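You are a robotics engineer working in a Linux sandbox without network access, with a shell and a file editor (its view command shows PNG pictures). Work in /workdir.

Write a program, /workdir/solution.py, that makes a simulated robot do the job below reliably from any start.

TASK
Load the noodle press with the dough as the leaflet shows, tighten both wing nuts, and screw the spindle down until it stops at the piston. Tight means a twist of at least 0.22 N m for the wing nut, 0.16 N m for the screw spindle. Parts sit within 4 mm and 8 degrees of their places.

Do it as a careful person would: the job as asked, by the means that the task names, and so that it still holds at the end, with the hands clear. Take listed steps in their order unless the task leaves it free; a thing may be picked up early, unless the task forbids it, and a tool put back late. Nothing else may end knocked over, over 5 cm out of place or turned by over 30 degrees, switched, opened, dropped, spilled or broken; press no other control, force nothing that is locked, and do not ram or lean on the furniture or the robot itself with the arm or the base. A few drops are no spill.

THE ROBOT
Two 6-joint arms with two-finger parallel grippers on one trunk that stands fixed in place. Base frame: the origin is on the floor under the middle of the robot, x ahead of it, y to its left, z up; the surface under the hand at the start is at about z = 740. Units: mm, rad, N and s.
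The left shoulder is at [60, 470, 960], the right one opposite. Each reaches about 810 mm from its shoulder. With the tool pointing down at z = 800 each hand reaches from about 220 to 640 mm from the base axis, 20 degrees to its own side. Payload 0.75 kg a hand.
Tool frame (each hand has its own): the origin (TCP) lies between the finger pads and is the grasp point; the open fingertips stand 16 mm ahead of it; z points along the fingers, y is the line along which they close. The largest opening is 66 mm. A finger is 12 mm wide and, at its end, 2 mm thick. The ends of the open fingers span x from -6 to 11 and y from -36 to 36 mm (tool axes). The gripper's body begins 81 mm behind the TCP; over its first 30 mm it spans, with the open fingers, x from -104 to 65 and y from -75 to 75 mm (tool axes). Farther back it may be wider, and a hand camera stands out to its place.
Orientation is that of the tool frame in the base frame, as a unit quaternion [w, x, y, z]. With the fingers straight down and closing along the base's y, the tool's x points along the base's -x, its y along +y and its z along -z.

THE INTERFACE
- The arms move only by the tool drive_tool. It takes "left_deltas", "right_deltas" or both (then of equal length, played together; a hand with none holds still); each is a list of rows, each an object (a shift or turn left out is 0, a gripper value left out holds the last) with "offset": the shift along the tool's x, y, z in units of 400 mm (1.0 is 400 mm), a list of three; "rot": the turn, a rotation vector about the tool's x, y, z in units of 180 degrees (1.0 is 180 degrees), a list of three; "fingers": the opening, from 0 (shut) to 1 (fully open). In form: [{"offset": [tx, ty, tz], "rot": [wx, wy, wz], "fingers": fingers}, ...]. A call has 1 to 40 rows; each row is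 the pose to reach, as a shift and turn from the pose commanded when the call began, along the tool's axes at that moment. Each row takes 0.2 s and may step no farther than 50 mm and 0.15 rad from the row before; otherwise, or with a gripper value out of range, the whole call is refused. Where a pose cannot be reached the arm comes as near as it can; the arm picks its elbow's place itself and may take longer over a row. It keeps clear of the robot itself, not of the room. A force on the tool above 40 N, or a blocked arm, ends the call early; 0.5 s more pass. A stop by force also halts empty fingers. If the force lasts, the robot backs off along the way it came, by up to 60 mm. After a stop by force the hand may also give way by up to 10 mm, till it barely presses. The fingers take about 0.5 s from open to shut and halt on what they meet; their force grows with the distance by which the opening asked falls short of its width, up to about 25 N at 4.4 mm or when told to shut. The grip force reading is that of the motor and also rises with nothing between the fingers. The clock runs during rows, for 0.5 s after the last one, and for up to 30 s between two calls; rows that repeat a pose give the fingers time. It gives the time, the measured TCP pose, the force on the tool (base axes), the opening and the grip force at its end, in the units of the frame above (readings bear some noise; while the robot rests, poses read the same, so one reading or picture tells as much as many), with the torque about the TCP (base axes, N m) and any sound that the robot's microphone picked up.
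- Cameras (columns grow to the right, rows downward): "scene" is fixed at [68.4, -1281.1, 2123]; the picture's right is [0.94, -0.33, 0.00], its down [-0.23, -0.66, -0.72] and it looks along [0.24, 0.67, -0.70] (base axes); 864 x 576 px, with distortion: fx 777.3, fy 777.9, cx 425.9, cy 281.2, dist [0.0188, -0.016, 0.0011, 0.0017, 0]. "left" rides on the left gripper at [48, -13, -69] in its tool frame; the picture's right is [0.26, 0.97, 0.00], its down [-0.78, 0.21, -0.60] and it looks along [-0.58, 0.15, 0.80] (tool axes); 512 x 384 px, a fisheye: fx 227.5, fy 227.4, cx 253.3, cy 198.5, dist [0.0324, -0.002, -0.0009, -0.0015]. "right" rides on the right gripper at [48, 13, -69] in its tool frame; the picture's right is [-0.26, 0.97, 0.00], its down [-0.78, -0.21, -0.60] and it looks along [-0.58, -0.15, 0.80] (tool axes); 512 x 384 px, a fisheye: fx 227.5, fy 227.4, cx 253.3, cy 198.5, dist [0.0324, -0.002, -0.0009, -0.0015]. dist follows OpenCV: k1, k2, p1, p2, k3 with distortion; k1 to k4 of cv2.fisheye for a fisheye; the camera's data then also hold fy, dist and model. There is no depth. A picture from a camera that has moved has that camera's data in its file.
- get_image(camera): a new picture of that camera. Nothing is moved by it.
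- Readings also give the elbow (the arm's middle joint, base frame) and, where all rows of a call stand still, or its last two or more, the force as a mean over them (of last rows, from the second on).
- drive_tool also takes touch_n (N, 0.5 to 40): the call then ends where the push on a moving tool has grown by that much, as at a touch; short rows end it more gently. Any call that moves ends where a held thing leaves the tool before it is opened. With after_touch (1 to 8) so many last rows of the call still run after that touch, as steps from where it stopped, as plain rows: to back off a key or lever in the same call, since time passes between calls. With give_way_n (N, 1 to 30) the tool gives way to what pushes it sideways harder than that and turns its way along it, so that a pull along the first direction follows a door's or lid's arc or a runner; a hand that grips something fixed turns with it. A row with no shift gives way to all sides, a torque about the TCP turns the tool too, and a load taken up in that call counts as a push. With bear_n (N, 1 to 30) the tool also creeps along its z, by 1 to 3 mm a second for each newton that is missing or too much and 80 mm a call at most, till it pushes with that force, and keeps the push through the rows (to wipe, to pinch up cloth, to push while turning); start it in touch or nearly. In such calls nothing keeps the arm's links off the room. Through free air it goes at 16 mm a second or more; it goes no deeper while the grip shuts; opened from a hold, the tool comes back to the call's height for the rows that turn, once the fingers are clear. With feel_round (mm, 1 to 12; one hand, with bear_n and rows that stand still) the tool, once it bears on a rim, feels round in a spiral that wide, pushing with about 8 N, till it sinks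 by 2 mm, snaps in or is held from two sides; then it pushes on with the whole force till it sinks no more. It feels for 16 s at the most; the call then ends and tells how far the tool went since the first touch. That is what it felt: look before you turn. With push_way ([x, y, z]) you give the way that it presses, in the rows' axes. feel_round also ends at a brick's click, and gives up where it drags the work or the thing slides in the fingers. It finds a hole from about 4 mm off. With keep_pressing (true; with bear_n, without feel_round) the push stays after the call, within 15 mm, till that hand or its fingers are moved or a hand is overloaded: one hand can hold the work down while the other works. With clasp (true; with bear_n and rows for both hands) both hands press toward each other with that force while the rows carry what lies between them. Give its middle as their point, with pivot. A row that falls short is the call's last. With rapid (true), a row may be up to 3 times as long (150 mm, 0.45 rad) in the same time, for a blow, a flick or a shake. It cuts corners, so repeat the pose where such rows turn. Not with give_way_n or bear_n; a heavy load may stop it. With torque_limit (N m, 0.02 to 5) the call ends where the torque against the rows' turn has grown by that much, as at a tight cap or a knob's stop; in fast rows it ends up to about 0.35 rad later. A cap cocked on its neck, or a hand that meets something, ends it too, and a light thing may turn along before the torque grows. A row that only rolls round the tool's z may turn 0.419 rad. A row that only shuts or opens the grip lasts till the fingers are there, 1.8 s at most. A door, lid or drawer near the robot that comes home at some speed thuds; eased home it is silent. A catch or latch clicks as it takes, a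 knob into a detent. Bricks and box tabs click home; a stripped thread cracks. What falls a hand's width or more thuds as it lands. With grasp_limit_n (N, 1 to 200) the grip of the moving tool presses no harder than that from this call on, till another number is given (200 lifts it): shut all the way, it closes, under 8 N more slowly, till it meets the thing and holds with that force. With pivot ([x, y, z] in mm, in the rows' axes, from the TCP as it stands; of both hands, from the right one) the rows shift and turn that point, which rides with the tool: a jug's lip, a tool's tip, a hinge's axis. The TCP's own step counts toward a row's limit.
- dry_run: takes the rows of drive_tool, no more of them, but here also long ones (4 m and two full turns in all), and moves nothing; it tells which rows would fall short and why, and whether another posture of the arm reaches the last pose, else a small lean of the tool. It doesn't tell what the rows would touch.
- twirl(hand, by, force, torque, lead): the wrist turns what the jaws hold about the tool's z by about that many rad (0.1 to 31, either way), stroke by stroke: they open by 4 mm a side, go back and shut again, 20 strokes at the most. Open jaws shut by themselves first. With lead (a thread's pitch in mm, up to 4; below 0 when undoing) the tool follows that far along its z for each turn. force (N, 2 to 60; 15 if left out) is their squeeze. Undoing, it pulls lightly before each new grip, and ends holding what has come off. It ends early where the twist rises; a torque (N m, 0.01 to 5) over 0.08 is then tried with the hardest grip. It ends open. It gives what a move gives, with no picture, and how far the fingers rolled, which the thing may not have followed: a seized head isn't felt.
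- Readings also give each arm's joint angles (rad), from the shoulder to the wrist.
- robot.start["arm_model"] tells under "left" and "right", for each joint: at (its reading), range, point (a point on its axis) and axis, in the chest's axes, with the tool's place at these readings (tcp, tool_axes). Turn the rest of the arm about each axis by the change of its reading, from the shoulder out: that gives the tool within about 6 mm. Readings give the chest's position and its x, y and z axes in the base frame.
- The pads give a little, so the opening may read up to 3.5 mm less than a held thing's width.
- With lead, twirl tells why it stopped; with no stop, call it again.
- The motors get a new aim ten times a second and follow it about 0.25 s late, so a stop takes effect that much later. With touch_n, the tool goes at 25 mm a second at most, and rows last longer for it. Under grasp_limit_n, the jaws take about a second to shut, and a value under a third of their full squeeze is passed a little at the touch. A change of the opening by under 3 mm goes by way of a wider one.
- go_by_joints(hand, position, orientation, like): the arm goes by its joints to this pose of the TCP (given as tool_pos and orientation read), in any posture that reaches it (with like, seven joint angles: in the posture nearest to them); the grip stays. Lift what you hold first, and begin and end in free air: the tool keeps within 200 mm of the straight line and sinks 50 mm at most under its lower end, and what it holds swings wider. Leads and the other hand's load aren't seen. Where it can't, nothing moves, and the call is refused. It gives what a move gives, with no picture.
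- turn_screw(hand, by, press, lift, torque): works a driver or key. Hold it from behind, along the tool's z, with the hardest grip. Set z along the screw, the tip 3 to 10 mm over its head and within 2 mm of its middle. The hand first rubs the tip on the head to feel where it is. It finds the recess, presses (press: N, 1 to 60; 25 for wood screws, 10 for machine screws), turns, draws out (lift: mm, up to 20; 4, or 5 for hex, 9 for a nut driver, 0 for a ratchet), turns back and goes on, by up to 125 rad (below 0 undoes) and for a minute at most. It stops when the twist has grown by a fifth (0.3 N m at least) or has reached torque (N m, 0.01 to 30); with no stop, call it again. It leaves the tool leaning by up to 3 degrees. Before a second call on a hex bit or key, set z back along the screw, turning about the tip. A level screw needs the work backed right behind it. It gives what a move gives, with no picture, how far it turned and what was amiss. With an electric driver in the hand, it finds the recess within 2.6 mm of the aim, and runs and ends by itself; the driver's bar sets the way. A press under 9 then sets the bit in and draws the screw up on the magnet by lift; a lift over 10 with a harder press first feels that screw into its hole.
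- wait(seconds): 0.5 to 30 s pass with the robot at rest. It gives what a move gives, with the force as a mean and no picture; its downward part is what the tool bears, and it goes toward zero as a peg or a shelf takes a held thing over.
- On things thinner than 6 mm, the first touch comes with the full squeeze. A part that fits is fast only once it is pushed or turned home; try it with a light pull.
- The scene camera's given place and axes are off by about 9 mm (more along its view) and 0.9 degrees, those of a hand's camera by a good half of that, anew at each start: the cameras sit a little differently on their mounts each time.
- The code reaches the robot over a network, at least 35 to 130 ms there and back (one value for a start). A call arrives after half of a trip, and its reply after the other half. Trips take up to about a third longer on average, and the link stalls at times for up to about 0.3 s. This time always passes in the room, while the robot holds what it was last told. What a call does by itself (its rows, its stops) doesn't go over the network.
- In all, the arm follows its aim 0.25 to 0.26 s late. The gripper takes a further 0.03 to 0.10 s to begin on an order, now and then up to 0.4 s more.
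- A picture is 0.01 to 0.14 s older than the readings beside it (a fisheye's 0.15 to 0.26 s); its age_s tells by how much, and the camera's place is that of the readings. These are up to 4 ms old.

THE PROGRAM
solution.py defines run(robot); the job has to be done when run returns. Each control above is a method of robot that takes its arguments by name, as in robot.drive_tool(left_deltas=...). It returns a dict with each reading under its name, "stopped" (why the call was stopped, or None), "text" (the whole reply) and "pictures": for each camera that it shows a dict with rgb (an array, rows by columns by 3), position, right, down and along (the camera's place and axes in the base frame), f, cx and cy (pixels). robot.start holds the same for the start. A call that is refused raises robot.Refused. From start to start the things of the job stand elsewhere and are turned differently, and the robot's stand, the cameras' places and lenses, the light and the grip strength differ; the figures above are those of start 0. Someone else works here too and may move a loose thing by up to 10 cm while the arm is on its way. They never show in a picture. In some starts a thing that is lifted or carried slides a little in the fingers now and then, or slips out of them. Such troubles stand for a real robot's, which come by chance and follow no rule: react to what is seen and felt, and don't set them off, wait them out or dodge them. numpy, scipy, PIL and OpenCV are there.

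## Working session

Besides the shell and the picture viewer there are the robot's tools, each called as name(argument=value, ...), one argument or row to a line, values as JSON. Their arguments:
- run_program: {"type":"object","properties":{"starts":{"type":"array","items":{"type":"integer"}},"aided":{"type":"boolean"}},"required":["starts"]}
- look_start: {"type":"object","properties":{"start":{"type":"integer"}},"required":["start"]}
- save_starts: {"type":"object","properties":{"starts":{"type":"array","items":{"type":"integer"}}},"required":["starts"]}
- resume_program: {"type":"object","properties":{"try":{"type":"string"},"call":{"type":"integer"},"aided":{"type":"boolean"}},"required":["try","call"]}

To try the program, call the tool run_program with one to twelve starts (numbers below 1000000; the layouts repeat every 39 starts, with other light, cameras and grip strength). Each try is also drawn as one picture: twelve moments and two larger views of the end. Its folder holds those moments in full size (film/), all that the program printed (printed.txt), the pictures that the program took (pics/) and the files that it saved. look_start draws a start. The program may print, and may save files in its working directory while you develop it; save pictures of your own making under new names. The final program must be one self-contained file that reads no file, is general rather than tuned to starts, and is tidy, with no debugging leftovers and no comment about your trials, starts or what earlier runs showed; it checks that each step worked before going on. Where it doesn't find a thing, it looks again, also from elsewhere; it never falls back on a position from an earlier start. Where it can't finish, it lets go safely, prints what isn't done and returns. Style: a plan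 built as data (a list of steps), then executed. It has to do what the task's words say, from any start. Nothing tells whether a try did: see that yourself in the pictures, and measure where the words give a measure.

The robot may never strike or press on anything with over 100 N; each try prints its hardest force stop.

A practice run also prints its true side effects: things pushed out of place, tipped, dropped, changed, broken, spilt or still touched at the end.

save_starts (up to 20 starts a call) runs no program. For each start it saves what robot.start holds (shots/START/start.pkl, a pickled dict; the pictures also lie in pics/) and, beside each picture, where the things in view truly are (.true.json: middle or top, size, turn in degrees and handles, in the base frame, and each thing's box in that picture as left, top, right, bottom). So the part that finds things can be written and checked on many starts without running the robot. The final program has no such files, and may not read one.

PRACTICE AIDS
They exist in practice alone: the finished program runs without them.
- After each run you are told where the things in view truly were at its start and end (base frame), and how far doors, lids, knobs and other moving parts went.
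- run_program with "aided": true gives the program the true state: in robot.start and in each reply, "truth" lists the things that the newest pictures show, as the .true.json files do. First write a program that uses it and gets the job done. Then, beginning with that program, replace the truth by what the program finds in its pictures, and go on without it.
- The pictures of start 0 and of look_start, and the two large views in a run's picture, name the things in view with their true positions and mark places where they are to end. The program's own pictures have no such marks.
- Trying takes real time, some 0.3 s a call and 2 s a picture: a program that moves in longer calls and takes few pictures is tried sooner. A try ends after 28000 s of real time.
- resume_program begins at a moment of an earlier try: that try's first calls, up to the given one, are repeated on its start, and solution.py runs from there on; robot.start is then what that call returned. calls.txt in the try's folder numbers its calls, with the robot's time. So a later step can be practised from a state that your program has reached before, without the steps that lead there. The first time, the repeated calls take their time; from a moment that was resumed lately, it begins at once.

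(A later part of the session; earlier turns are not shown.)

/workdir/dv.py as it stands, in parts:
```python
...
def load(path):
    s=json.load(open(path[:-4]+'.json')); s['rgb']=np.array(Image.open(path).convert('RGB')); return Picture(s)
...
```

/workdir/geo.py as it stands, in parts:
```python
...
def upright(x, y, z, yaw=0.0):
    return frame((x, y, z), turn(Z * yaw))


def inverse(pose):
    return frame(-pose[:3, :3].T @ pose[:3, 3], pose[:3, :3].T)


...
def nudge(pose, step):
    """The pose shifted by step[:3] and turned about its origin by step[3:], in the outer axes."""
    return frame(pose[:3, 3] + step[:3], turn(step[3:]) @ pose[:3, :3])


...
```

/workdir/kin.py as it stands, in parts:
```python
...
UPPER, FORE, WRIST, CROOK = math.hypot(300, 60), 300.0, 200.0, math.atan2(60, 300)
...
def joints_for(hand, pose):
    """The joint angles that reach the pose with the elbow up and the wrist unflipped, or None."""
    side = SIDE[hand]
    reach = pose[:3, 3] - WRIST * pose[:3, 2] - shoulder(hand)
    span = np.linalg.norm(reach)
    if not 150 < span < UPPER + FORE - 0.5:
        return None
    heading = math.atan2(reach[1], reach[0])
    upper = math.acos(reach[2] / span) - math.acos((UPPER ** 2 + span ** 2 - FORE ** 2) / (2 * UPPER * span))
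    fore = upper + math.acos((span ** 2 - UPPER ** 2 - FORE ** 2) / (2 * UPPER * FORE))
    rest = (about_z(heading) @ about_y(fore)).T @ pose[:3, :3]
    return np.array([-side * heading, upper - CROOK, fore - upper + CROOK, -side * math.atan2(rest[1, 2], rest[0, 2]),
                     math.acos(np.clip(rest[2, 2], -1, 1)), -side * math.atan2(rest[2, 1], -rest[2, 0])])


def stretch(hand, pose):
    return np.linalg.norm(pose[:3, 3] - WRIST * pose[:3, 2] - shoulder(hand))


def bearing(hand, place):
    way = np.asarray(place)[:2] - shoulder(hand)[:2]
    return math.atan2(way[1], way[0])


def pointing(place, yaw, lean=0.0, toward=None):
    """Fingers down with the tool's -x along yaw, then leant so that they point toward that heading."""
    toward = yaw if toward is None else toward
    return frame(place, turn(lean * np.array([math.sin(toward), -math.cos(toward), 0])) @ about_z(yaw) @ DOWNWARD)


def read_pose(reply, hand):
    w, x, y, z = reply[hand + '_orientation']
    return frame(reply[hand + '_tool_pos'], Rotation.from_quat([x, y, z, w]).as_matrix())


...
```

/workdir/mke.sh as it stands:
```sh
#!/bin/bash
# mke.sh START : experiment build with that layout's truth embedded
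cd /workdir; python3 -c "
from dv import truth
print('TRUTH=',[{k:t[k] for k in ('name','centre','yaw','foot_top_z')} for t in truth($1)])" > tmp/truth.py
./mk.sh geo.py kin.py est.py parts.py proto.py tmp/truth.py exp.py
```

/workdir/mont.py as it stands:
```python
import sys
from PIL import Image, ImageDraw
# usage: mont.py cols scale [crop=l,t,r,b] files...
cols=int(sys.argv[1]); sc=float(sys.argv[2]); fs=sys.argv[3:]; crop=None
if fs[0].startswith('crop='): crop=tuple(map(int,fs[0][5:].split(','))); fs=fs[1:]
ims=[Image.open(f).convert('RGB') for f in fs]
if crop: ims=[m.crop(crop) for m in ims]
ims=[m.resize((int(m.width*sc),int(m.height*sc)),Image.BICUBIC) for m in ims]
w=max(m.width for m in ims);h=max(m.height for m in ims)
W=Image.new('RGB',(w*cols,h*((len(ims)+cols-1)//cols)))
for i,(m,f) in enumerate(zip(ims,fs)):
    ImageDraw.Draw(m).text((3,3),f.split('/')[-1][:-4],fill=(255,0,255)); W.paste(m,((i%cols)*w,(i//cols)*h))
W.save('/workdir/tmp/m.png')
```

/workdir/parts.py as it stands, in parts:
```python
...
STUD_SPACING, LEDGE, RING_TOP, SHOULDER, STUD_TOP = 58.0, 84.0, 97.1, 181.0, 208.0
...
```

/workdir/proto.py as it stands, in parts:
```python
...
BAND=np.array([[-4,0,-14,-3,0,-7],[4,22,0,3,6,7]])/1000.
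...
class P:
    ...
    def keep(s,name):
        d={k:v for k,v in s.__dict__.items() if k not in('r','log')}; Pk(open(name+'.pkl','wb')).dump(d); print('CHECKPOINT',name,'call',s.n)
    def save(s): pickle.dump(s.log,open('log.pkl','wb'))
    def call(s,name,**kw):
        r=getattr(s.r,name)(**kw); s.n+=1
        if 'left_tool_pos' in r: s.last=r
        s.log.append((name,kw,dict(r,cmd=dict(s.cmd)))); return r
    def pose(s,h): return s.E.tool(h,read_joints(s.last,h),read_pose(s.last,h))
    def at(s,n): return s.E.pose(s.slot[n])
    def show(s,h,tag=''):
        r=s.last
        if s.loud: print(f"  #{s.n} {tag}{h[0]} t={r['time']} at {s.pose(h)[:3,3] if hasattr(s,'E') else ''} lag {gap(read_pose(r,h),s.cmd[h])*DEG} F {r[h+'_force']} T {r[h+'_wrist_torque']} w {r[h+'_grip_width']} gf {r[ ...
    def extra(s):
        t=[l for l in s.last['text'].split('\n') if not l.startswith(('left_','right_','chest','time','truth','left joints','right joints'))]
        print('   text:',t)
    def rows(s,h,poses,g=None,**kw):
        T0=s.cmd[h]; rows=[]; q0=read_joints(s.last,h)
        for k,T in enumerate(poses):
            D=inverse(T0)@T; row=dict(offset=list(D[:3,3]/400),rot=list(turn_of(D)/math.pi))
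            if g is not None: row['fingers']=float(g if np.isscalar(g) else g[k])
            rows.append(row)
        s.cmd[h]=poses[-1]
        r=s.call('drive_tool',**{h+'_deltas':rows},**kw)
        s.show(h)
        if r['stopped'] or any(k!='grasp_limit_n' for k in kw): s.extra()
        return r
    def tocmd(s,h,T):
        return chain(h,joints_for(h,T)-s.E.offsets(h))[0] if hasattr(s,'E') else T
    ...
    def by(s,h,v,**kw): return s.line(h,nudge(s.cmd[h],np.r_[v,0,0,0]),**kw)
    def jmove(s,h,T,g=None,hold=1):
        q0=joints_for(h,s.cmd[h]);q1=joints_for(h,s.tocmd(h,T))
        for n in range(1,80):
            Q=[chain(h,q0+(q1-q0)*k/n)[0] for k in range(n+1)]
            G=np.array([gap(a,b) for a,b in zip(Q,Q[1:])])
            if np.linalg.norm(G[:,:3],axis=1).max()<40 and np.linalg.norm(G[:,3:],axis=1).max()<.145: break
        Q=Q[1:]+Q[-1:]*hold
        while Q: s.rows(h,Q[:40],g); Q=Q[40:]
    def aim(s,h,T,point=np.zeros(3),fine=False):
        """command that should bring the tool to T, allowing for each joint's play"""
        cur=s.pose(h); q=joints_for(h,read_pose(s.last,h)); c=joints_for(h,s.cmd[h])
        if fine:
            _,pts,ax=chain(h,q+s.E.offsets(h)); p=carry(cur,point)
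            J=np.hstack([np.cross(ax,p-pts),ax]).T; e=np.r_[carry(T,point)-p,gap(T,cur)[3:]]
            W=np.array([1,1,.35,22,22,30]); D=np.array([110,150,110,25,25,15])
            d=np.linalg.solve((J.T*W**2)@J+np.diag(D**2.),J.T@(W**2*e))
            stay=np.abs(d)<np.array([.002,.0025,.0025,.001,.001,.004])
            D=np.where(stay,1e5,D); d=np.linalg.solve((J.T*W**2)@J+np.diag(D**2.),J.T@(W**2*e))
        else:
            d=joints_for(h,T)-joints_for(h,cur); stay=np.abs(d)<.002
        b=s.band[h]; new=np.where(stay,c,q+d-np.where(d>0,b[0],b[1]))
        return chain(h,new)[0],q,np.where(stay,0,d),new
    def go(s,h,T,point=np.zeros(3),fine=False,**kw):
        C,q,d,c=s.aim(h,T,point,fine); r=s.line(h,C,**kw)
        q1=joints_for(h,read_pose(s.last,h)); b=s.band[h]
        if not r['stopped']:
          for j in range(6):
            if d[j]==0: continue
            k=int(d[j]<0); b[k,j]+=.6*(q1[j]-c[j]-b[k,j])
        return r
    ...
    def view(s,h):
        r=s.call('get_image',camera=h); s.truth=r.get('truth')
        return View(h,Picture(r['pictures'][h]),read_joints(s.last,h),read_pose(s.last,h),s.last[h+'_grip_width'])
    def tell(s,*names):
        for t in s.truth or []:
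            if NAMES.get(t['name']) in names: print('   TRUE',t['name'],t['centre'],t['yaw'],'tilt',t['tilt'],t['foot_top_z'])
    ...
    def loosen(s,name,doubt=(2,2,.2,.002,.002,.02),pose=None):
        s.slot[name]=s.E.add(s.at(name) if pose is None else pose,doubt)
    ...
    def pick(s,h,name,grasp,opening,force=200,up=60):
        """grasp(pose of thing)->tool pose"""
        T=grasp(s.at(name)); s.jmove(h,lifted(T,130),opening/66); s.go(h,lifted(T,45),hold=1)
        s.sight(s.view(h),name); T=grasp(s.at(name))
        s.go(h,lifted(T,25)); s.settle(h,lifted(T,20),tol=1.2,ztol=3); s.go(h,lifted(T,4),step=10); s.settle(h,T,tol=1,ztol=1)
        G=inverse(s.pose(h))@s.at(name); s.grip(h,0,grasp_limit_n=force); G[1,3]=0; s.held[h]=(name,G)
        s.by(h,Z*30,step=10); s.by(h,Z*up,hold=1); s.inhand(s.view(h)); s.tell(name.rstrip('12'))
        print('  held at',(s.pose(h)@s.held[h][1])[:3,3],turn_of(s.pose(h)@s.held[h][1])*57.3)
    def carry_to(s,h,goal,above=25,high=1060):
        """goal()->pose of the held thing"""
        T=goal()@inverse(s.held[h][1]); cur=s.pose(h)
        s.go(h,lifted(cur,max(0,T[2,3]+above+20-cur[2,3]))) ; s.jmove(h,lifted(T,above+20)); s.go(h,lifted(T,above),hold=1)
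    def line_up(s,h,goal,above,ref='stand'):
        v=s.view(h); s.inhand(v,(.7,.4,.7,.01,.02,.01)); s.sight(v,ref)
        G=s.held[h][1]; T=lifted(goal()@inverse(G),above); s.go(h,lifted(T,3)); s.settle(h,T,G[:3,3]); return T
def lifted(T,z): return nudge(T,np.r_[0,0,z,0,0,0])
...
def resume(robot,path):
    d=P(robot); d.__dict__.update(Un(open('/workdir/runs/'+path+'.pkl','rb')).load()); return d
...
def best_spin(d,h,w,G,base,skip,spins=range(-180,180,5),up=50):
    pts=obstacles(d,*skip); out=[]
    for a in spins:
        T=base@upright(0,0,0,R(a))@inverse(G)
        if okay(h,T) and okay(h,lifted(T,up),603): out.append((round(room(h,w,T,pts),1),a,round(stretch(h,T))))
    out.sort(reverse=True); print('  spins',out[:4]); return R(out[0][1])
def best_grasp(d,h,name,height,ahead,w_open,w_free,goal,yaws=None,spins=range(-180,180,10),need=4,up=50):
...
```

resume_program(
  try="010_start8",
  call=35,
  aided=true,
)

```text
start 8: the program ran to its end; ended at 73 s after 30 calls; force stops 0; side effects: none; picture: runs/011_start8/film.png
truly, at the start (base frame, mm): noodle disc middle [523.0, 286.0, 782.0], turned 63.0 degrees; press barrel middle [438.0, 491.0, 775.0], turned 98.0 degrees; rice dough roll middle [304.0, 146.0, 762.0], turned -131.0 degrees; piston middle [277.0, 12.0, 762.0], turned -149.0 degrees; bridge bar middle [370.0, -188.0, 750.0], turned -177.0 degrees; wing nut middle [475.0, -69.0, 752.0], turned 38.0 degrees; wing nut middle [527.0, -277.0, 752.0], turned 167.0 degrees; screw spindle middle [496.0, 233.0, 786.0], turned -27.0 degrees; press stand middle [444.0, 70.0, 844.0], turned -90.0 degrees; parts block middle [510.0, 260.0, 760.0], turned -117.0 degrees; leaflet middle [699.0, -178.0, 873.0], turned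 -86.0 degrees; steel saucer middle [320.0, 390.0, 745.0], turned 90.0 degrees
truly, at the end (base frame, mm): noodle disc middle [420.0, 70.0, 825.0], turned 8.0 degrees; press barrel middle [438.0, 491.0, 775.0], turned 98.0 degrees; rice dough roll middle [304.0, 146.0, 762.0], turned -131.0 degrees; piston middle [277.0, 12.0, 762.0], turned -149.0 degrees; bridge bar middle [370.0, -188.0, 750.0], turned -177.0 degrees; wing nut middle [475.0, -69.0, 752.0], turned 38.0 degrees; wing nut middle [527.0, -277.0, 752.0], turned 167.0 degrees; screw spindle middle [496.0, 231.0, 786.0], turned -23.0 degrees; press stand middle [444.0, 70.0, 844.0], turned -90.0 degrees; parts block middle [510.0, 260.0, 760.0], turned -117.0 degrees; leaflet middle [699.0, -178.0, 873.0], turned -86.0 degrees; steel saucer middle [320.0, 390.0, 745.0], turned 90.0 degrees
(0.6), -170, 573), (np.float64(-0.5), 15, 517), (np.float64(-0.6), -165, 575)]
  #36 l t=48.2 at [ 522.72  289.45 1000.24] lag [ -2.58  -0.05 -16.28  -0.03   2.04  -0.02] F [0.2, 0.4, -3.0] T [0.01, -0.02, 0.05] w 51.8 gf 32.9  
  #37 l t=50.4 at [ 418.88   69.46 1002.98] lag [-1.    1.26 -1.41  0.26  0.28  0.21] F [-3.0, 2.1, -1.3] T [0.08, -0.01, 0.03] w 51.5 gf 32.8  
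  #38 l t=51.3 at [419.28  68.02 982.43] lag [ 0.2  -1.07  2.1  -0.29 -0.1  -0.09] F [1.7, -1.6, 1.2] T [0.08, -0.02, 0.05] w 51.5 gf 32.8  
  #39 l t=53.5 at [420.81  69.07 884.39] lag [ 1.7  -1.28  5.44 -0.4  -0.28  0.26] F [0.4, -0.3, 0.6] T [0.04, 0.07, -0.01] w 51.5 gf 32.6  
  inhand disc 0.67 [ 0.08 -0.03  0.52  0.28 -0.04 -0.05]
  sight stand 0.68 [-1.39 -2.46 -0.47  0.06 -0.29 -0.03] -> [418.79  70.2  739.99] 0.1
  #41 l t=54.5 at [420.62  69.3  865.78] lag [ 4.41  0.31  5.3  -0.39 -0.28  0.88] F [0.2, -0.8, 1.7] T [0.04, 0.03, 0.0] w 51.5 gf 32.7  
  settle 1.6/-2.9/0.6 2.2/1.1/0.9 2.8/3.0/1.1 2.5/3.4/0.9 2.0/1.7/0.7 1.9/-1.5/0.6 1.0/-1.1/0.4 0.3/-1.6/0.3 0.6/-1.7/0.3
  inhand disc 0.71 [ 0.17  0.48  0.46 -0.04  0.32  0.01]
  sight stand 0.72 [-0.59 -0.76 -0.27 -0.17 -0.11 -0.1 ] -> [418.64  70.34 740.01] 0.0
  #51 l t=62.0 at [417.78  68.85 859.35] lag [ 2.9   0.05  4.21 -0.35 -0.32  0.27] F [0.9, -1.5, 1.0] T [0.07, 0.05, -0.01] w 51.5 gf 32.7  
   text: ['stopped in row 1 (left hand): the held thing left the tool; the commanded pose is now the measured one']
  settle 0.9/-3.0/0.1 1.1/-2.8/0.1 1.1/-2.9/0.1 1.4/-2.9/0.2 1.3/-3.0/0.6 1.7/-3.1/0.7 1.0/-2.5/0.1 0.8/-2.7/0.6 1.3/-2.1/0.1
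   TRUE noodle disc [420.0, 70.0, 825.0] 8.0 tilt 0 [823.0, 827.0]
   TRUE press stand [444.0, 70.0, 844.0] -90.0 tilt 0 [740.0, 948.0]
[417.35  70.73 840.16]
CHECKPOINT disc_over call 60
  #61 l t=69.6 at [416.01  69.55 858.41] lag [ 0.84 -0.33  9.07 -0.81  0.01  0.46] F [-3.1, 3.6, 0.9] T [0.0, -0.06, 0.04] w 58.4 gf 0.1  
   TRUE noodle disc [420.0, 70.0, 825.0] 8.0 tilt 0 [823.0, 827.0]
   TRUE press stand [444.0, 70.0, 844.0] -90.0 tilt 0 [740.0, 948.0]
  #63 l t=71.1 at [412.77  72.58 872.38] lag [-2.86  2.17 -7.03  0.33  1.28  0.15] F [0.1, -0.5, -3.2] T [-0.06, 0.03, -0.07] w 58.4 gf 0.0  
  #64 l t=72.5 at [415.45  73.08 984.78] lag [-1.16  1.47 -4.93  0.35  1.1   0.01] F [-0.3, -0.2, -2.0] T [-0.05, -0.01, -0.08] w 58.4 gf 0.1  
   TRUE noodle disc [420.0, 70.0, 825.0] 8.0 tilt 0 [823.0, 827.0]
   TRUE press stand [444.0, 70.0, 844.0] -90.0 tilt 0 [740.0, 948.0]
CHECKPOINT disc_in call 65
```

```bash
cd /workdir && head -3 runs/011_start8/printed.txt; ls runs/011_start8/pics | head -20; python3 mont.py 3 1.2 $(ls runs/011_start8/pics/*left.png | tail -5); cat > tmp/a.py <<'E'
import sys; sys.path.insert(0,'/workdir')
from dv import *
h='left'
for i,(n,kw,r) in enumerate(pickle.load(open('runs/011_start8/log.pkl','rb'))):
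    if n=='drive_tool':
        c=joints_for(h,r['cmd'][h]); q=joints_for(h,read_pose(r,h))
        print(i+35,np.round(c*1000).astype(int),np.round((q-c)*1000).astype(int),r['left_tool_pos'],r['left_force'],r['left_grip_width'],r['left_finger_force'],r['stopped'],r.get('sound',''))
E
python3 tmp/a.py
```

```text
  spins [(np.float64(0.6), 10, 518), (np.float64(0.6), -170, 573), (np.float64(-0.5), 15, 517), (np.float64(-0.6), -165, 575)]
  #36 l t=48.2 at [ 522.72  289.45 1000.24] lag [ -2.58  -0.05 -16.28  -0.03   2.04  -0.02] F [0.2, 0.4, -3.0] T [0.01, -0.02, 0.05] w 51.8 gf 32.9  
  #37 l t=50.4 at [ 418.88   69.46 1002.98] lag [-1.    1.26 -1.41  0.26  0.28  0.21] F [-3.0, 2.1, -1.3] T [0.08, -0.01, 0.03] w 51.5 gf 32.8  
043_left.json
043_left.png
050_left.json
050_left.png
061_left.json
061_left.png
072_left.json
072_left.png
075_left.json
075_left.png
078_left.json
078_left.png
36 [ 350  339 1265   62 1323  -55] [-3 18 23 14 -7 -5] [521.9, 287.5, 1001.5] [0.2, 0.4, -3.0] 51.8 32.9 None 
37 [ 785  549  962  158 1468 -555] [ 0 -2  8  0  1  4] [418.5, 67.9, 1006.0] [-3.0, 2.1, -1.3] 51.5 32.8 None 
38 [ 785  549 1041  158 1398 -558] [ 0  0 -6  3  2 -1] [419.1, 66.6, 985.5] [1.7, -1.6, 1.2] 51.5 32.8 None 
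39 [ 785  613 1273  160 1105 -584] [ -1  -5 -10   1   6   4] [421.8, 68.7, 887.4] [0.4, -0.3, 0.6] 51.5 32.6 None 
41 [ 791  633 1308  160 1050 -588] [ -6  -4 -11  -1   5  10] [421.9, 69.4, 867.4] [0.2, -0.8, 1.7] 51.5 32.7 None 
42 [ 791  637 1308  164 1059 -595] [ -4  -1 -11  -1   3   6] [418.9, 69.6, 863.4] [-2.1, 1.7, 0.7] 51.5 32.9 None 
43 [ 791  637 1308  144 1047 -595] [-4  1 -6  2  1  6] [421.8, 70.9, 861.3] [2.3, -1.6, 0.6] 51.5 33.2 None 
44 [ 791  612 1308  161 1047 -578] [-4 26 -6 -1  9 -9] [419.2, 70.4, 861.1] [-0.1, -1.0, -2.8] 51.5 32.6 None 
45 [ 791  608 1308  161 1044 -578] [-4 26 -5  0 10 -4] [419.2, 69.8, 862.8] [2.5, -1.3, -3.9] 51.5 32.9 None 
46 [ 791  608 1308  161 1038 -592] [-4 21 -4  3  1  6] [421.4, 67.2, 866.1] [6.5, -6.3, -2.2] 51.5 33.2 None 
47 [ 791  608 1308  152 1046 -592] [-4 20 -3  4  1  4] [420.8, 69.6, 865.6] [3.1, -4.1, -2.1] 51.5 33.1 None 
48 [ 791  608 1308  161 1042 -592] [-4 20 -4  2  4  1] [420.7, 68.5, 866.1] [3.8, -3.7, -1.9] 51.5 32.8 None 
49 [ 791  608 1308  161 1046 -592] [-4 19 -3  1 -3  2] [420.8, 68.3, 866.2] [6.9, -4.9, -2.3] 51.5 33.0 None 
51 [ 791  635 1326  166 1025 -592] [-4 -4 -6  0  2  1] [419.3, 69.3, 860.6] [0.9, -1.5, 1.0] 51.5 32.7 None 
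52 [ 791  637 1326  159 1019 -592] [-4 -7 -4  8  7  1] [419.1, 69.4, 860.4] [-1.2, 0.4, 0.3] 0.1 22.8 stopped in row 1 (left hand): the held thing left the tool; the commanded pose is now the measured one 
53 [ 791  637 1326  158 1017 -592] [-4 -7 -5  8  9  1] [419.1, 69.3, 860.5] [-0.8, 2.0, -0.2] 0.1 23.6 None 
54 [ 791  639 1326  156 1013 -592] [-4 -8 -6 10 15  1] [418.9, 69.5, 860.5] [-2.2, 1.6, -0.6] 0.1 22.8 None 
55 [ 791  641 1326  155 1009 -592] [ -4 -12  -3  13   5   1] [420.2, 68.0, 860.7] [0.2, -1.7, 1.7] 0.1 23.1 None 
56 [ 791  643 1326  152 1009 -592] [ -3 -13  -6   9   6   0] [421.4, 68.3, 860.7] [0.6, -0.4, 1.2] 0.1 23.4 None 
57 [ 791  646 1326  162 1022 -592] [ -4 -16  -3   4   0   1] [419.2, 69.2, 860.1] [1.0, -0.6, 1.3] 0.1 23.1 None 
58 [ 791  646 1326  153 1011 -592] [ -4 -15  -4   8   7  -1] [420.8, 69.1, 860.3] [1.2, -0.4, 1.4] 0.1 23.5 None 
59 [ 791  646 1326  161 1021 -592] [ -4 -15  -3   5   2   1] [418.9, 69.4, 859.7] [-2.1, 1.1, 1.0] 0.1 23.2 None 
61 [ 791  646 1326  161 1021 -592] [ -4 -16  -1  10   7   1] [417.5, 69.9, 859.7] [-3.1, 3.6, 0.9] 58.4 0.1 None 
63 [ 791  607 1289  155 1096 -579] [-3  9  8 13  4 -4] [413.8, 72.4, 873.6] [0.1, -0.5, -3.2] 58.4 0.0 None 
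64 [ 791  535 1039  139 1414 -529] [-4  7  3 10  8 -3] [415.5, 71.7, 985.7] [-0.3, -0.2, -2.0] 58.4 0.1 None 
```

View /workdir/tmp/m.png

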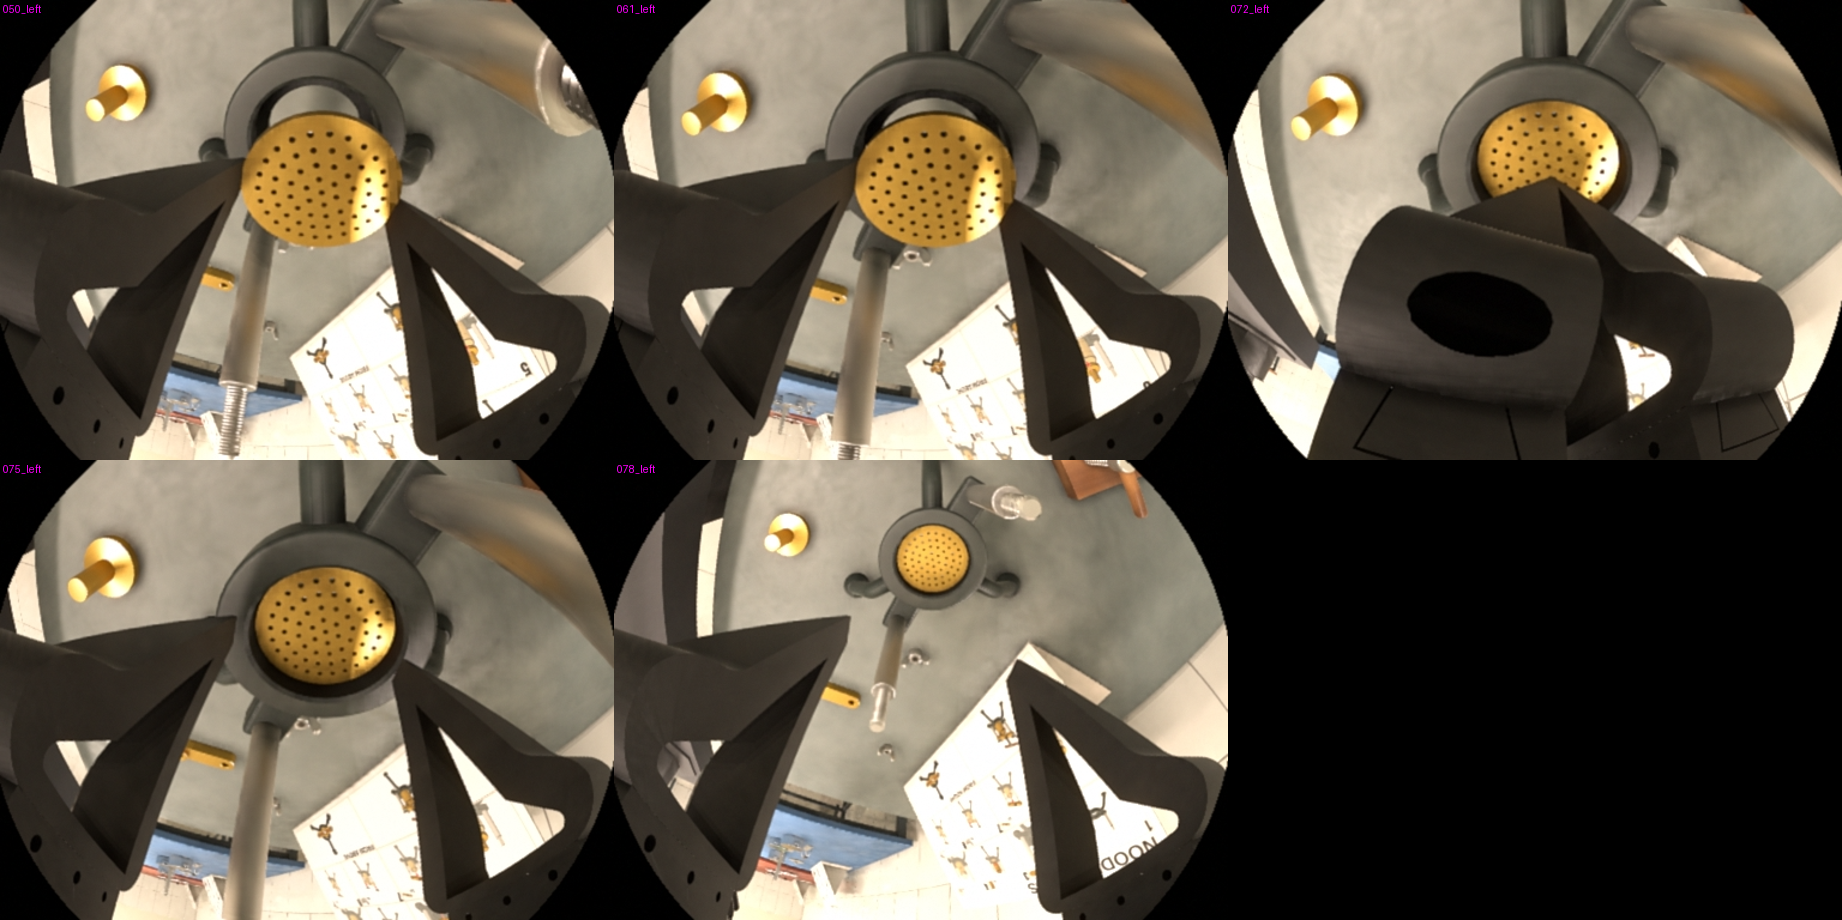

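```bash
cd /workdir && python3 - <<'E'
s=open('proto.py').read()
s=s.replace("        b=s.band[h]; new=np.where(stay,c,q+d-np.where(d>0,b[0],b[1]))\n","        b=s.band[h]; new=np.where(stay,c,q+d-np.where(d>0,b[0],b[1]))\n        if fine: new[3:]=c[3:]+.85*d[3:]\n")
s=s.replace("            if d[j]==0: continue\n","            if d[j]==0 or (fine and j>2): continue\n")
s=s.replace("stay=np.abs(d)<np.array([.002,.0025,.0025,.001,.001,.004])","stay=np.abs(d)<np.array([.003,.003,.003,0,0,0])")
s=s.replace("        s.show(h)\n        if r['stopped']","        if 'commanded pose is now the measured one' in (r['stopped'] or ''): s.cmd[h]=read_pose(r,h)\n        s.show(h)\n        if r['stopped']")
s=s.replace("print('  spins',out[:4])","print('  spins',np.array(out[:3]).tolist())")
open('proto.py','w').write(s)
E
cat > exp.py <<'E'
def run(robot):
    d=resume(robot,'011_start8/disc_in')
    try:
        h='left'; d.loosen('disc',pose=lifted(d.at('stand'),83)); d.band[h]=BAND.copy()
        # resync test
        T=d.cmd[h]; r=d.call('dry_run',left_deltas=[dict(offset=[0,0,0])]); print(r['text'])
        r=d.call('dry_run',left_deltas=[dict(offset=[-2,0,0])]); print(r['text'][:600])
        T=d.tocmd(h,pointing((430,200,1030),0)); x,y,z,w=Rotation.from_matrix(T[:3,:3]).as_quat()
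        d.call('go_by_joints',hand=h,position=list(T[:3,3]),orientation=[w,x,y,z]); d.cmd[h]=T; d.show(h); d.extra()
        d.by(h,Z*0)
        g,b=best_grasp(d,h,'barrel',52,8,66,58,lifted(d.at('stand'),87),need=3)
        d.pick(h,'barrel',g,66); G=d.held[h][1]
        a=best_spin(d,h,58,G,lifted(d.at('stand'),87),['barrel'])
        goal=lambda: d.at('stand')@upright(0,0,RING_TOP,a)
        d.carry_to(h,goal,130); d.go(h,lifted(goal()@inverse(G),30),step=15,hold=1)
        d.line_up(h,goal,12); T=d.line_up(h,goal,4); d.view(h); d.tell('barrel','stand')
        print((d.pose(h)@d.held[h][1])[:3,3]); d.keep('barrel_over')
        for k in range(5):
            d.by(h,-Z*4); print((d.pose(h)@d.held[h][1])[:3,3])
        d.view(h); d.tell('barrel','stand')
    finally: d.save()
E
./mke.sh 8
```

```text
(no output)
```

resume_program(
  try="011_start8",
  call=65,
  aided=true,
)

```text
start 8: the program crashed; ended at 94 s after 20 calls; force stops 0; side effects: press barrel is still touched; picture: runs/012_start8/film.png
truly, at the start (base frame, mm): noodle disc middle [523.0, 286.0, 782.0], turned 63.0 degrees; press barrel middle [438.0, 491.0, 775.0], turned 98.0 degrees; rice dough roll middle [304.0, 146.0, 762.0], turned -131.0 degrees; piston middle [277.0, 12.0, 762.0], turned -149.0 degrees; bridge bar middle [370.0, -188.0, 750.0], turned -177.0 degrees; wing nut middle [475.0, -69.0, 752.0], turned 38.0 degrees; wing nut middle [527.0, -277.0, 752.0], turned 167.0 degrees; screw spindle middle [496.0, 233.0, 786.0], turned -27.0 degrees; press stand middle [444.0, 70.0, 844.0], turned -90.0 degrees; parts block middle [510.0, 260.0, 760.0], turned -117.0 degrees; leaflet middle [699.0, -178.0, 873.0], turned -86.0 degrees; steel saucer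 middle [320.0, 390.0, 745.0], turned 90.0 degrees
truly, at the end (base frame, mm): noodle disc middle [420.0, 71.0, 825.0], turned 6.0 degrees; press barrel middle [427.0, 492.0, 1015.0], turned 100.0 degrees; rice dough roll middle [304.0, 146.0, 762.0], turned -131.0 degrees; piston middle [277.0, 12.0, 762.0], turned -149.0 degrees; bridge bar middle [370.0, -188.0, 750.0], turned -177.0 degrees; wing nut middle [475.0, -69.0, 752.0], turned 38.0 degrees; wing nut middle [527.0, -277.0, 752.0], turned 167.0 degrees; screw spindle middle [496.0, 231.0, 786.0], turned -23.0 degrees; steel saucer middle [320.0, 390.0, 745.0], turned 90.0 degrees; parts block middle [510.0, 260.0, 760.0], turned -117.0 degrees
9.59 846.64] lag [-1.07 -1.44 -2.3  -0.02  0.32 -0.17] F [0.3, -0.4, 1.5] T [-0.03, 0.05, -0.01] w 65.7 gf 0.0  
  sight barrel 0.7 [-0.12 -2.84 -1.54 -0.05  0.31  0.15] -> [438.52 491.65 739.89] 98.0
  #73 l t=82.4 at [431.06 490.49 829.07] lag [-4.21 -1.67 -4.19 -0.1   0.9  -0.59] F [-2.7, -0.1, 0.9] T [-0.03, 0.04, -0.08] w 65.7 gf 0.0  
  settle 3.7/-1.9/0.7 3.3/2.1/0.9 1.8/2.5/0.5 0.1/2.4/0.2
  #77 l t=85.8 at [436.25 491.55 810.51] lag [ 0.64 -0.82 -2.79 -0.04  0.55 -0.45] F [1.0, -0.5, 2.2] T [-0.02, 0.07, -0.04] w 65.7 gf 0.0  
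  settle 1.9/-3.3/0.2 1.0/-1.8/0.3 1.0/-1.5/0.5 0.3/-0.6/0.4
  #81 l t=89.3 at [434.1  490.5  807.74] lag [-1.79  0.08 -5.01  0.02  0.64  0.19] F [3.0, 0.5, 1.8] T [-0.13, -0.02, -0.04] w 53.3 gf 32.9  
  #82 l t=90.5 at [426.06 491.22 827.52] lag [ -9.79  -0.42 -15.51  -0.11   2.47  -0.22] F [-0.6, -0.1, -5.6] T [0.0, -0.06, -0.04] w 53.3 gf 32.9  
  #83 l t=91.7 at [427.34 493.12 887.95] lag [ -8.29  -0.22 -15.51  -0.13   2.59  -0.09] F [-0.1, 0.8, -5.6] T [-0.01, -0.06, -0.03] w 53.3 gf 33.8  
  inhand barrel 0.56 [ 0.1   0.62 -0.16 -0.34 -0.36 -0.  ]
   TRUE press barrel [430.0, 493.0, 854.0] 99.0 tilt 2 [818.0, 891.0]
  held at [429.57 494.32 820.07] [ 2.07  1.44 98.8 ]
  spins [[19.3, 175.0, 558.0], [19.3, 170.0, 558.0], [19.3, 165.0, 557.0]]
  #85 l t=94.3 at [ 424.23  493.47 1049.33] lag [ -2.07   0.68 -15.33  -0.35   2.68   0.7 ] F [1.0, 0.7, -4.8] T [0.03, -0.01, 0.03] w 53.3 gf 32.9  
Traceback (most recent call last):
  File "solution.py", line 888, in run
    d.carry_to(h,goal,130); d.go(h,lifted(goal()@inverse(G),30),step=15,hold=1)
    ~~~~~~~~~~^^^^^^^^^^^^
  File "solution.py", line 832, in carry_to
    s.go(h,lifted(cur,max(0,T[2,3]+above+20-cur[2,3]))) ; s.jmove(h,lifted(T,above+20)); s.go(h,lifted(T,above),hold=1)
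                                                          ~~~~~~~^^^^^^^^^^^^^^^^^^^^^^
  File "solution.py", line 737, in jmove
    q0=joints_for(h,s.cmd[h]);q1=joints_for(h,s.tocmd(h,T))
                                              ~~~~~~~^^^^^
  File "solution.py", line 730, in tocmd
    return chain(h,joints_for(h,T)-s.E.offsets(h))[0] if hasattr(s,'E') else T
                   ~~~~~~~~~~~~~~~^~~~~~~~~~~~~~~
TypeError: unsupported operand type(s) for -: 'NoneType' and 'float'
```

```bash
cd /workdir && cut -c1-260 runs/012_start8/printed.txt | head -40
```

```text
every row is in reach
left hand would fall short: row 1 (row 1: the arm is stretched; short by 741.0 mm and 0.0 rad; no clear posture reaches the last pose from here)
  #68 l t=74.0 at [ 430.28  196.73 1015.24] lag [  0.28  -3.2  -14.76   0.92   1.57  -0.9 ] F [6.7, -4.1, 1.8] T [0.01, -0.03, -0.02] w 57.7 gf 0.0  
   text: []
  #69 l t=74.8 at [ 429.97  197.   1014.95] lag [ -0.02  -2.9  -15.06   1.04   1.46  -0.67] F [6.8, -5.4, 1.1] T [0.01, 0.03, -0.11] w 57.7 gf 0.0  
  grasp barrel lean 0 flip 0 head 198 spin 170 room 12.2
  #70 l t=79.8 at [433.06 488.42 927.68] lag [-1.21 -1.38 -9.63 -0.15  1.51  0.09] F [5.3, 0.7, -0.8] T [-0.02, 0.05, 0.06] w 65.7 gf 0.0  
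  #71 l t=81.2 at [428.85 489.59 846.64] lag [-1.07 -1.44 -2.3  -0.02  0.32 -0.17] F [0.3, -0.4, 1.5] T [-0.03, 0.05, -0.01] w 65.7 gf 0.0  
  sight barrel 0.7 [-0.12 -2.84 -1.54 -0.05  0.31  0.15] -> [438.52 491.65 739.89] 98.0
  #73 l t=82.4 at [431.06 490.49 829.07] lag [-4.21 -1.67 -4.19 -0.1   0.9  -0.59] F [-2.7, -0.1, 0.9] T [-0.03, 0.04, -0.08] w 65.7 gf 0.0  
  settle 3.7/-1.9/0.7 3.3/2.1/0.9 1.8/2.5/0.5 0.1/2.4/0.2
  #77 l t=85.8 at [436.25 491.55 810.51] lag [ 0.64 -0.82 -2.79 -0.04  0.55 -0.45] F [1.0, -0.5, 2.2] T [-0.02, 0.07, -0.04] w 65.7 gf 0.0  
  settle 1.9/-3.3/0.2 1.0/-1.8/0.3 1.0/-1.5/0.5 0.3/-0.6/0.4
  #81 l t=89.3 at [434.1  490.5  807.74] lag [-1.79  0.08 -5.01  0.02  0.64  0.19] F [3.0, 0.5, 1.8] T [-0.13, -0.02, -0.04] w 53.3 gf 32.9  
  #82 l t=90.5 at [426.06 491.22 827.52] lag [ -9.79  -0.42 -15.51  -0.11   2.47  -0.22] F [-0.6, -0.1, -5.6] T [0.0, -0.06, -0.04] w 53.3 gf 32.9  
  #83 l t=91.7 at [427.34 493.12 887.95] lag [ -8.29  -0.22 -15.51  -0.13   2.59  -0.09] F [-0.1, 0.8, -5.6] T [-0.01, -0.06, -0.03] w 53.3 gf 33.8  
  inhand barrel 0.56 [ 0.1   0.62 -0.16 -0.34 -0.36 -0.  ]
   TRUE press barrel [430.0, 493.0, 854.0] 99.0 tilt 2 [818.0, 891.0]
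  held at [429.57 494.32 820.07] [ 2.07  1.44 98.8 ]
  spins [[19.3, 175.0, 558.0], [19.3, 170.0, 558.0], [19.3, 165.0, 557.0]]
  #85 l t=94.3 at [ 424.23  493.47 1049.33] lag [ -2.07   0.68 -15.33  -0.35   2.68   0.7 ] F [1.0, 0.7, -4.8] T [0.03, -0.01, 0.03] w 53.3 gf 32.9  
Traceback (most recent call last):
  File "solution.py", line 888, in run
    d.carry_to(h,goal,130); d.go(h,lifted(goal()@inverse(G),30),step=15,hold=1)
    ~~~~~~~~~~^^^^^^^^^^^^
  File "solution.py", line 832, in carry_to
    s.go(h,lifted(cur,max(0,T[2,3]+above+20-cur[2,3]))) ; s.jmove(h,lifted(T,above+20)); s.go(h,lifted(T,above),hold=1)
                                                          ~~~~~~~^^^^^^^^^^^^^^^^^^^^^^
  File "solution.py", line 737, in jmove
    q0=joints_for(h,s.cmd[h]);q1=joints_for(h,s.tocmd(h,T))
                                              ~~~~~~~^^^^^
  File "solution.py", line 730, in tocmd
    return chain(h,joints_for(h,T)-s.E.offsets(h))[0] if hasattr(s,'E') else T
                   ~~~~~~~~~~~~~~~^~~~~~~~~~~~~~~
TypeError: unsupported operand type(s) for -: 'NoneType' and 'float'
```

```bash
cd /workdir && python3 - <<'E'
s=open('kin.py').read()
s=s.replace('''with the elbow up and the wrist unflipped, or None."""''','''with the elbow up and the wrist unflipped, or come nearest to it."""''')
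s=s.replace('''    if not 150 < span < UPPER + FORE - 0.5:
        return None
    heading = math.atan2(reach[1], reach[0])
    upper = math.acos(reach[2] / span) -''','''    heading, slope = math.atan2(reach[1], reach[0]), math.acos(reach[2] / span)
    span = min(max(span, 60.0), UPPER + FORE - 0.5)
    upper = slope -''')
s+='''

def within_reach(hand, pose, far=590.0):
    """The pose, leant about the TCP just as much as the arm needs to reach it."""
    toward = bearing(hand, pose[:3, 3])
    step = np.r_[0, 0, 0, 0.03 * math.sin(toward), -0.03 * math.cos(toward), 0]
    for _ in range(45):
        if stretch(hand, pose) <= far:
            break
        pose = nudge(pose, step)
    return pose
'''
open('kin.py','w').write(s)
s=open('proto.py').read()
s=s.replace("s.go(h,lifted(cur,max(0,T[2,3]+above+20-cur[2,3]))) ; s.jmove(h,lifted(T,above+20)); s.go(h,lifted(T,above),hold=1)","s.jmove(h,within_reach(h,lifted(cur,max(0,T[2,3]+above+20-cur[2,3])))); s.jmove(h,within_reach(h,lifted(T,above+20))); s.go(h,within_reach(h,lifted(T,above),597),hold=1)")
s=s.replace("s.by(h,Z*30,step=10); s.by(h,Z*up,hold=1)","T=s.pose(h); s.go(h,lifted(T,5)); s.go(h,lifted(T,30),step=10); s.go(h,within_reach(h,lifted(T,30+up)),hold=1)")
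s=s.replace("s.jmove(h,lifted(T,130),opening/66)","s.jmove(h,within_reach(h,lifted(T,130)),opening/66)")
open('proto.py','w').write(s)
s=open('exp.py').read()
a=s.index("        # resync"); b=s.index("        g,b=best")
s=s[:a]+"        d.jmove(h,pointing((430,200,1030),0))\n"+s[b:]
open('exp.py','w').write(s)
E
./mke.sh 8
```

```text
(no output)
```

resume_program(
  try="011_start8",
  call=65,
  aided=true,
)

```text
start 8: the program ran to its end; ended at 123 s after 51 calls; force stops 0; side effects: press barrel is still touched; picture: runs/013_start8/film.png
truly, at the start (base frame, mm): noodle disc middle [523.0, 286.0, 782.0], turned 63.0 degrees; press barrel middle [438.0, 491.0, 775.0], turned 98.0 degrees; rice dough roll middle [304.0, 146.0, 762.0], turned -131.0 degrees; piston middle [277.0, 12.0, 762.0], turned -149.0 degrees; bridge bar middle [370.0, -188.0, 750.0], turned -177.0 degrees; wing nut middle [475.0, -69.0, 752.0], turned 38.0 degrees; wing nut middle [527.0, -277.0, 752.0], turned 167.0 degrees; screw spindle middle [496.0, 233.0, 786.0], turned -27.0 degrees; press stand middle [444.0, 70.0, 844.0], turned -90.0 degrees; parts block middle [510.0, 260.0, 760.0], turned -117.0 degrees; leaflet middle [699.0, -178.0, 873.0], turned -86.0 degrees; steel saucer middle [320.0, 390.0, 745.0], turned 90.0 degrees
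truly, at the end (base frame, mm): noodle disc middle [420.0, 71.0, 825.0], turned 6.0 degrees; press barrel middle [423.0, 69.0, 872.0], turned 176.0 degrees; rice dough roll middle [304.0, 146.0, 762.0], turned -131.0 degrees; piston middle [277.0, 12.0, 762.0], turned -149.0 degrees; bridge bar middle [370.0, -188.0, 750.0], turned -177.0 degrees; wing nut middle [475.0, -69.0, 752.0], turned 38.0 degrees; wing nut middle [527.0, -277.0, 752.0], turned 167.0 degrees; screw spindle middle [496.0, 231.0, 786.0], turned -23.0 degrees; press stand middle [444.0, 70.0, 844.0], turned -90.0 degrees; parts block middle [510.0, 260.0, 760.0], turned -117.0 degrees; leaflet middle [699.0, -178.0, 873.0], turned -86.0 degrees; steel saucer middle [320.0, 390.0, 745.0], turned 90.0 degrees
.96   1.76   0.02] F [0.7, -0.3, -5.7] T [0.06, -0.01, 0.01] w 53.0 gf 33.0  
  #87 l t=100.8 at [ 416.36   66.53 1053.45] lag [-1.    1.34 -1.87  0.33  0.3  -0.52] F [-8.1, 9.3, -6.2] T [-0.07, -0.04, -0.06] w 53.0 gf 33.0  
  #88 l t=101.8 at [ 417.77   64.57 1036.09] lag [-0.66  0.68 -2.98  0.31  0.43 -0.14] F [-8.1, 8.1, -7.1] T [-0.06, -0.06, -0.04] w 53.0 gf 33.0  
  #89 l t=104.0 at [418.22  65.58 936.09] lag [ 1.43 -0.17 -8.74  0.56  0.4   0.39] F [6.2, -6.1, -1.9] T [0.03, 0.01, 0.07] w 53.0 gf 33.4  
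  inhand barrel 0.63 [ 0.38 -0.17  0.04 -0.09 -0.1  -0.  ]
  sight stand 0.7 [-1.57 -0.99 -0.66  0.02 -0.02 -0.15] -> [418.12  70.45 740.02] -0.1
  #91 l t=105.0 at [417.38  65.25 921.93] lag [ 1.4  -0.24  3.14 -0.15 -0.35 -0.27] F [0.5, -1.2, -0.5] T [0.04, 0.0, -0.08] w 53.0 gf 32.7  
  settle 0.5/-4.6/0.4 0.8/0.3/0.4 0.9/2.1/0.4 0.8/2.2/0.4 0.8/2.4/0.2 0.7/2.6/0.2 0.5/2.7/0.3 0.3/3.1/0.3 2.8/3.1/0.8
  inhand barrel 0.65 [ 0.32  0.19 -0.46 -0.06  0.25 -0.  ]
  sight stand 0.75 [-0.87 -0.89  0.01 -0.02  0.04 -0.08] -> [418.    70.59 740.  ] -0.1
  #101 l t=112.2 at [416.12  65.11 907.33] lag [  0.29   0.45 -11.31   1.05   0.89   0.54] F [8.5, -8.4, -1.8] T [-0.02, 0.06, 0.03] w 53.0 gf 32.9  
  settle 1.7/1.5/0.6 1.1/3.0/0.5 1.3/2.9/0.5 1.1/2.7/0.5 0.8/2.5/0.4 4.0/2.8/0.8 1.4/2.5/0.4 2.0/2.3/0.6 1.0/2.4/0.3
   TRUE press barrel [422.0, 70.0, 874.0] 176.0 tilt 0 [838.0, 909.0]
   TRUE press stand [444.0, 70.0, 844.0] -90.0 tilt 0 [740.0, 948.0]
[418.93  70.45 838.71]
CHECKPOINT barrel_over call 110
  #111 l t=119.3 at [418.78  64.28 905.51] lag [  0.28   0.53 -10.8    0.91   0.89   0.04] F [7.7, -7.6, -2.0] T [0.0, 0.09, 0.02] w 53.0 gf 33.2  
[419.91  69.73 837.71]
  #112 l t=120.1 at [418.75  64.43 904.51] lag [ 0.28  0.73 -7.8   0.84  0.81  0.04] F [6.6, -6.9, 1.9] T [0.1, 0.08, 0.03] w 53.0 gf 33.0  
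[419.97  69.79 836.71]
  #113 l t=120.9 at [418.53  64.7  904.31] lag [ 0.08  1.03 -4.    0.62  0.39  0.15] F [4.6, -5.6, 4.3] T [0.19, 0.01, 0.07] w 53.0 gf 33.1  
[420.24  69.76 836.49]
  #114 l t=121.7 at [419.2   64.05 904.3 ] lag [ 0.78  0.43 -0.    0.3   0.21  0.16] F [3.0, -3.1, 4.7] T [0.13, 0.12, -0.02] w 53.0 gf 32.9  
[421.11  68.74 836.46]
  #115 l t=122.4 at [419.    64.24 904.2 ] lag [ 0.58  0.63  3.9   0.08 -0.05  0.17] F [2.5, -3.4, 8.0] T [0.27, 0.11, 0.05] w 53.0 gf 33.2  
[421.21  68.65 836.34]
   TRUE press barrel [423.0, 69.0, 872.0] 176.0 tilt 1 [836.0, 907.0]
   TRUE press stand [444.0, 70.0, 844.0] -90.0 tilt 0 [740.0, 948.0]
```

```bash
cd /workdir && cut -c1-200 runs/013_start8/printed.txt | tail -42 | head -24
```

```text
  #68 l t=81.5 at [431.49 486.5  850.66] lag [ 1.74 -3.44  1.86 -1.19 -0.39 -0.26] F [1.7, 0.0, 2.3] T [-0.04, 0.06, -0.05] w 65.5 gf 0.0  
  sight barrel 0.68 [-0.18 -2.69 -1.5  -0.05  0.31  0.17] -> [438.48 491.66 739.9 ] 98.0
  #70 l t=82.4 at [434.87 487.13 832.88] lag [ 1.14 -4.58  2.   -1.43 -0.27 -0.31] F [-0.7, 0.6, 1.4] T [-0.03, 0.03, -0.04] w 65.5 gf 0.1  
  settle 3.3/-5.7/0.7 0.7/0.7/0.1
  #72 l t=84.1 at [434.51 490.09 810.11] lag [ 2.85 -5.31  1.23 -1.14 -0.6  -0.31] F [1.0, -0.6, 1.7] T [0.07, 0.04, -0.07] w 65.5 gf 0.0  
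  settle 0.4/-2.9/0.2 0.6/-2.5/0.2 0.7/-2.2/0.2 0.2/-2.1/0.3 0.3/-2.0/0.3 0.7/-1.6/0.2 0.7/-1.5/0.2 1.5/-1.5/0.7 0.3/-1.2/0.6
  #81 l t=91.5 at [433.81 490.59 807.99] lag [ 0.54 -4.63 -0.9  -1.19 -0.37  0.08] F [1.2, -0.4, 0.4] T [-0.09, -0.07, -0.01] w 53.0 gf 33.0  
  #82 l t=92.3 at [432.37 490.44 811.32] lag [-3.95 -5.25 -9.71 -1.37  1.44  0.1 ] F [3.6, 0.2, -6.4] T [0.01, -0.07, 0.04] w 53.0 gf 32.3  
  #83 l t=93.5 at [429.73 491.07 835.74] lag [ -6.89  -4.93 -11.36  -1.39   1.86  -0.11] F [-0.4, -0.1, -6.5] T [-0.03, -0.07, -0.02] w 53.0 gf 32.6  
  #84 l t=94.9 at [430.07 492.2  897.09] lag [ -7.1   -4.45 -11.6   -1.5    1.92  -0.01] F [-0.2, 0.2, -5.5] T [-0.05, -0.06, -0.04] w 53.0 gf 32.9  
  inhand barrel 0.59 [ 1.22  0.77 -0.28  0.07  0.03  0.  ]
   TRUE press barrel [434.0, 492.0, 864.0] 99.0 tilt 1 [828.0, 899.0]
  held at [434.58 492.76 828.84] [ 0.58  0.25 98.25]
  spins [[19.7, 175.0, 557.0], [19.7, 170.0, 557.0], [19.7, 0.0, 549.0]]
  #86 l t=97.4 at [ 429.14  491.09 1042.3 ] lag [ -0.87  -1.1  -12.85  -0.96   1.76   0.02] F [0.7, -0.3, -5.7] T [0.06, -0.01, 0.01] w 53.0 gf 33.0  
  #87 l t=100.8 at [ 416.36   66.53 1053.45] lag [-1.    1.34 -1.87  0.33  0.3  -0.52] F [-8.1, 9.3, -6.2] T [-0.07, -0.04, -0.06] w 53.0 gf 33.0  
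  #88 l t=101.8 at [ 417.77   64.57 1036.09] lag [-0.66  0.68 -2.98  0.31  0.43 -0.14] F [-8.1, 8.1, -7.1] T [-0.06, -0.06, -0.04] w 53.0 gf 33.0  
  #89 l t=104.0 at [418.22  65.58 936.09] lag [ 1.43 -0.17 -8.74  0.56  0.4   0.39] F [6.2, -6.1, -1.9] T [0.03, 0.01, 0.07] w 53.0 gf 33.4  
  inhand barrel 0.63 [ 0.38 -0.17  0.04 -0.09 -0.1  -0.  ]
  sight stand 0.7 [-1.57 -0.99 -0.66  0.02 -0.02 -0.15] -> [418.12  70.45 740.02] -0.1
  #91 l t=105.0 at [417.38  65.25 921.93] lag [ 1.4  -0.24  3.14 -0.15 -0.35 -0.27] F [0.5, -1.2, -0.5] T [0.04, 0.0, -0.08] w 53.0 gf 32.7  
  settle 0.5/-4.6/0.4 0.8/0.3/0.4 0.9/2.1/0.4 0.8/2.2/0.4 0.8/2.4/0.2 0.7/2.6/0.2 0.5/2.7/0.3 0.3/3.1/0.3 2.8/3.1/0.8
  inhand barrel 0.65 [ 0.32  0.19 -0.46 -0.06  0.25 -0.  ]
  sight stand 0.75 [-0.87 -0.89  0.01 -0.02  0.04 -0.08] -> [418.    70.59 740.  ] -0.1
```

```bash
cd /workdir && cat > exp.py <<'E'
def run(robot):
    d=resume(robot,'013_start8/barrel_over')
    try:
        h='left'
        def where(): print((d.pose(h)@d.held[h][1])[:3,3])
        down=d.cmd[h][:3,:3].T@(-Z)
        d.rows(h,[d.cmd[h]]*3,bear_n=8,feel_round=5,push_way=list(down)); where(); print(d.last['text'][:1500])
        d.view(h); d.tell('barrel','stand')
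        d.by(h,Z*0); where()
        d.rows(h,[d.cmd[h]]*5,bear_n=5,push_way=list(down)); where()
        d.by(h,Z*0); where()
        d.view(h); d.tell('barrel','stand'); d.keep('barrel_in')
    finally: d.save()
E
./mke.sh 8
```

```text
(no output)
```

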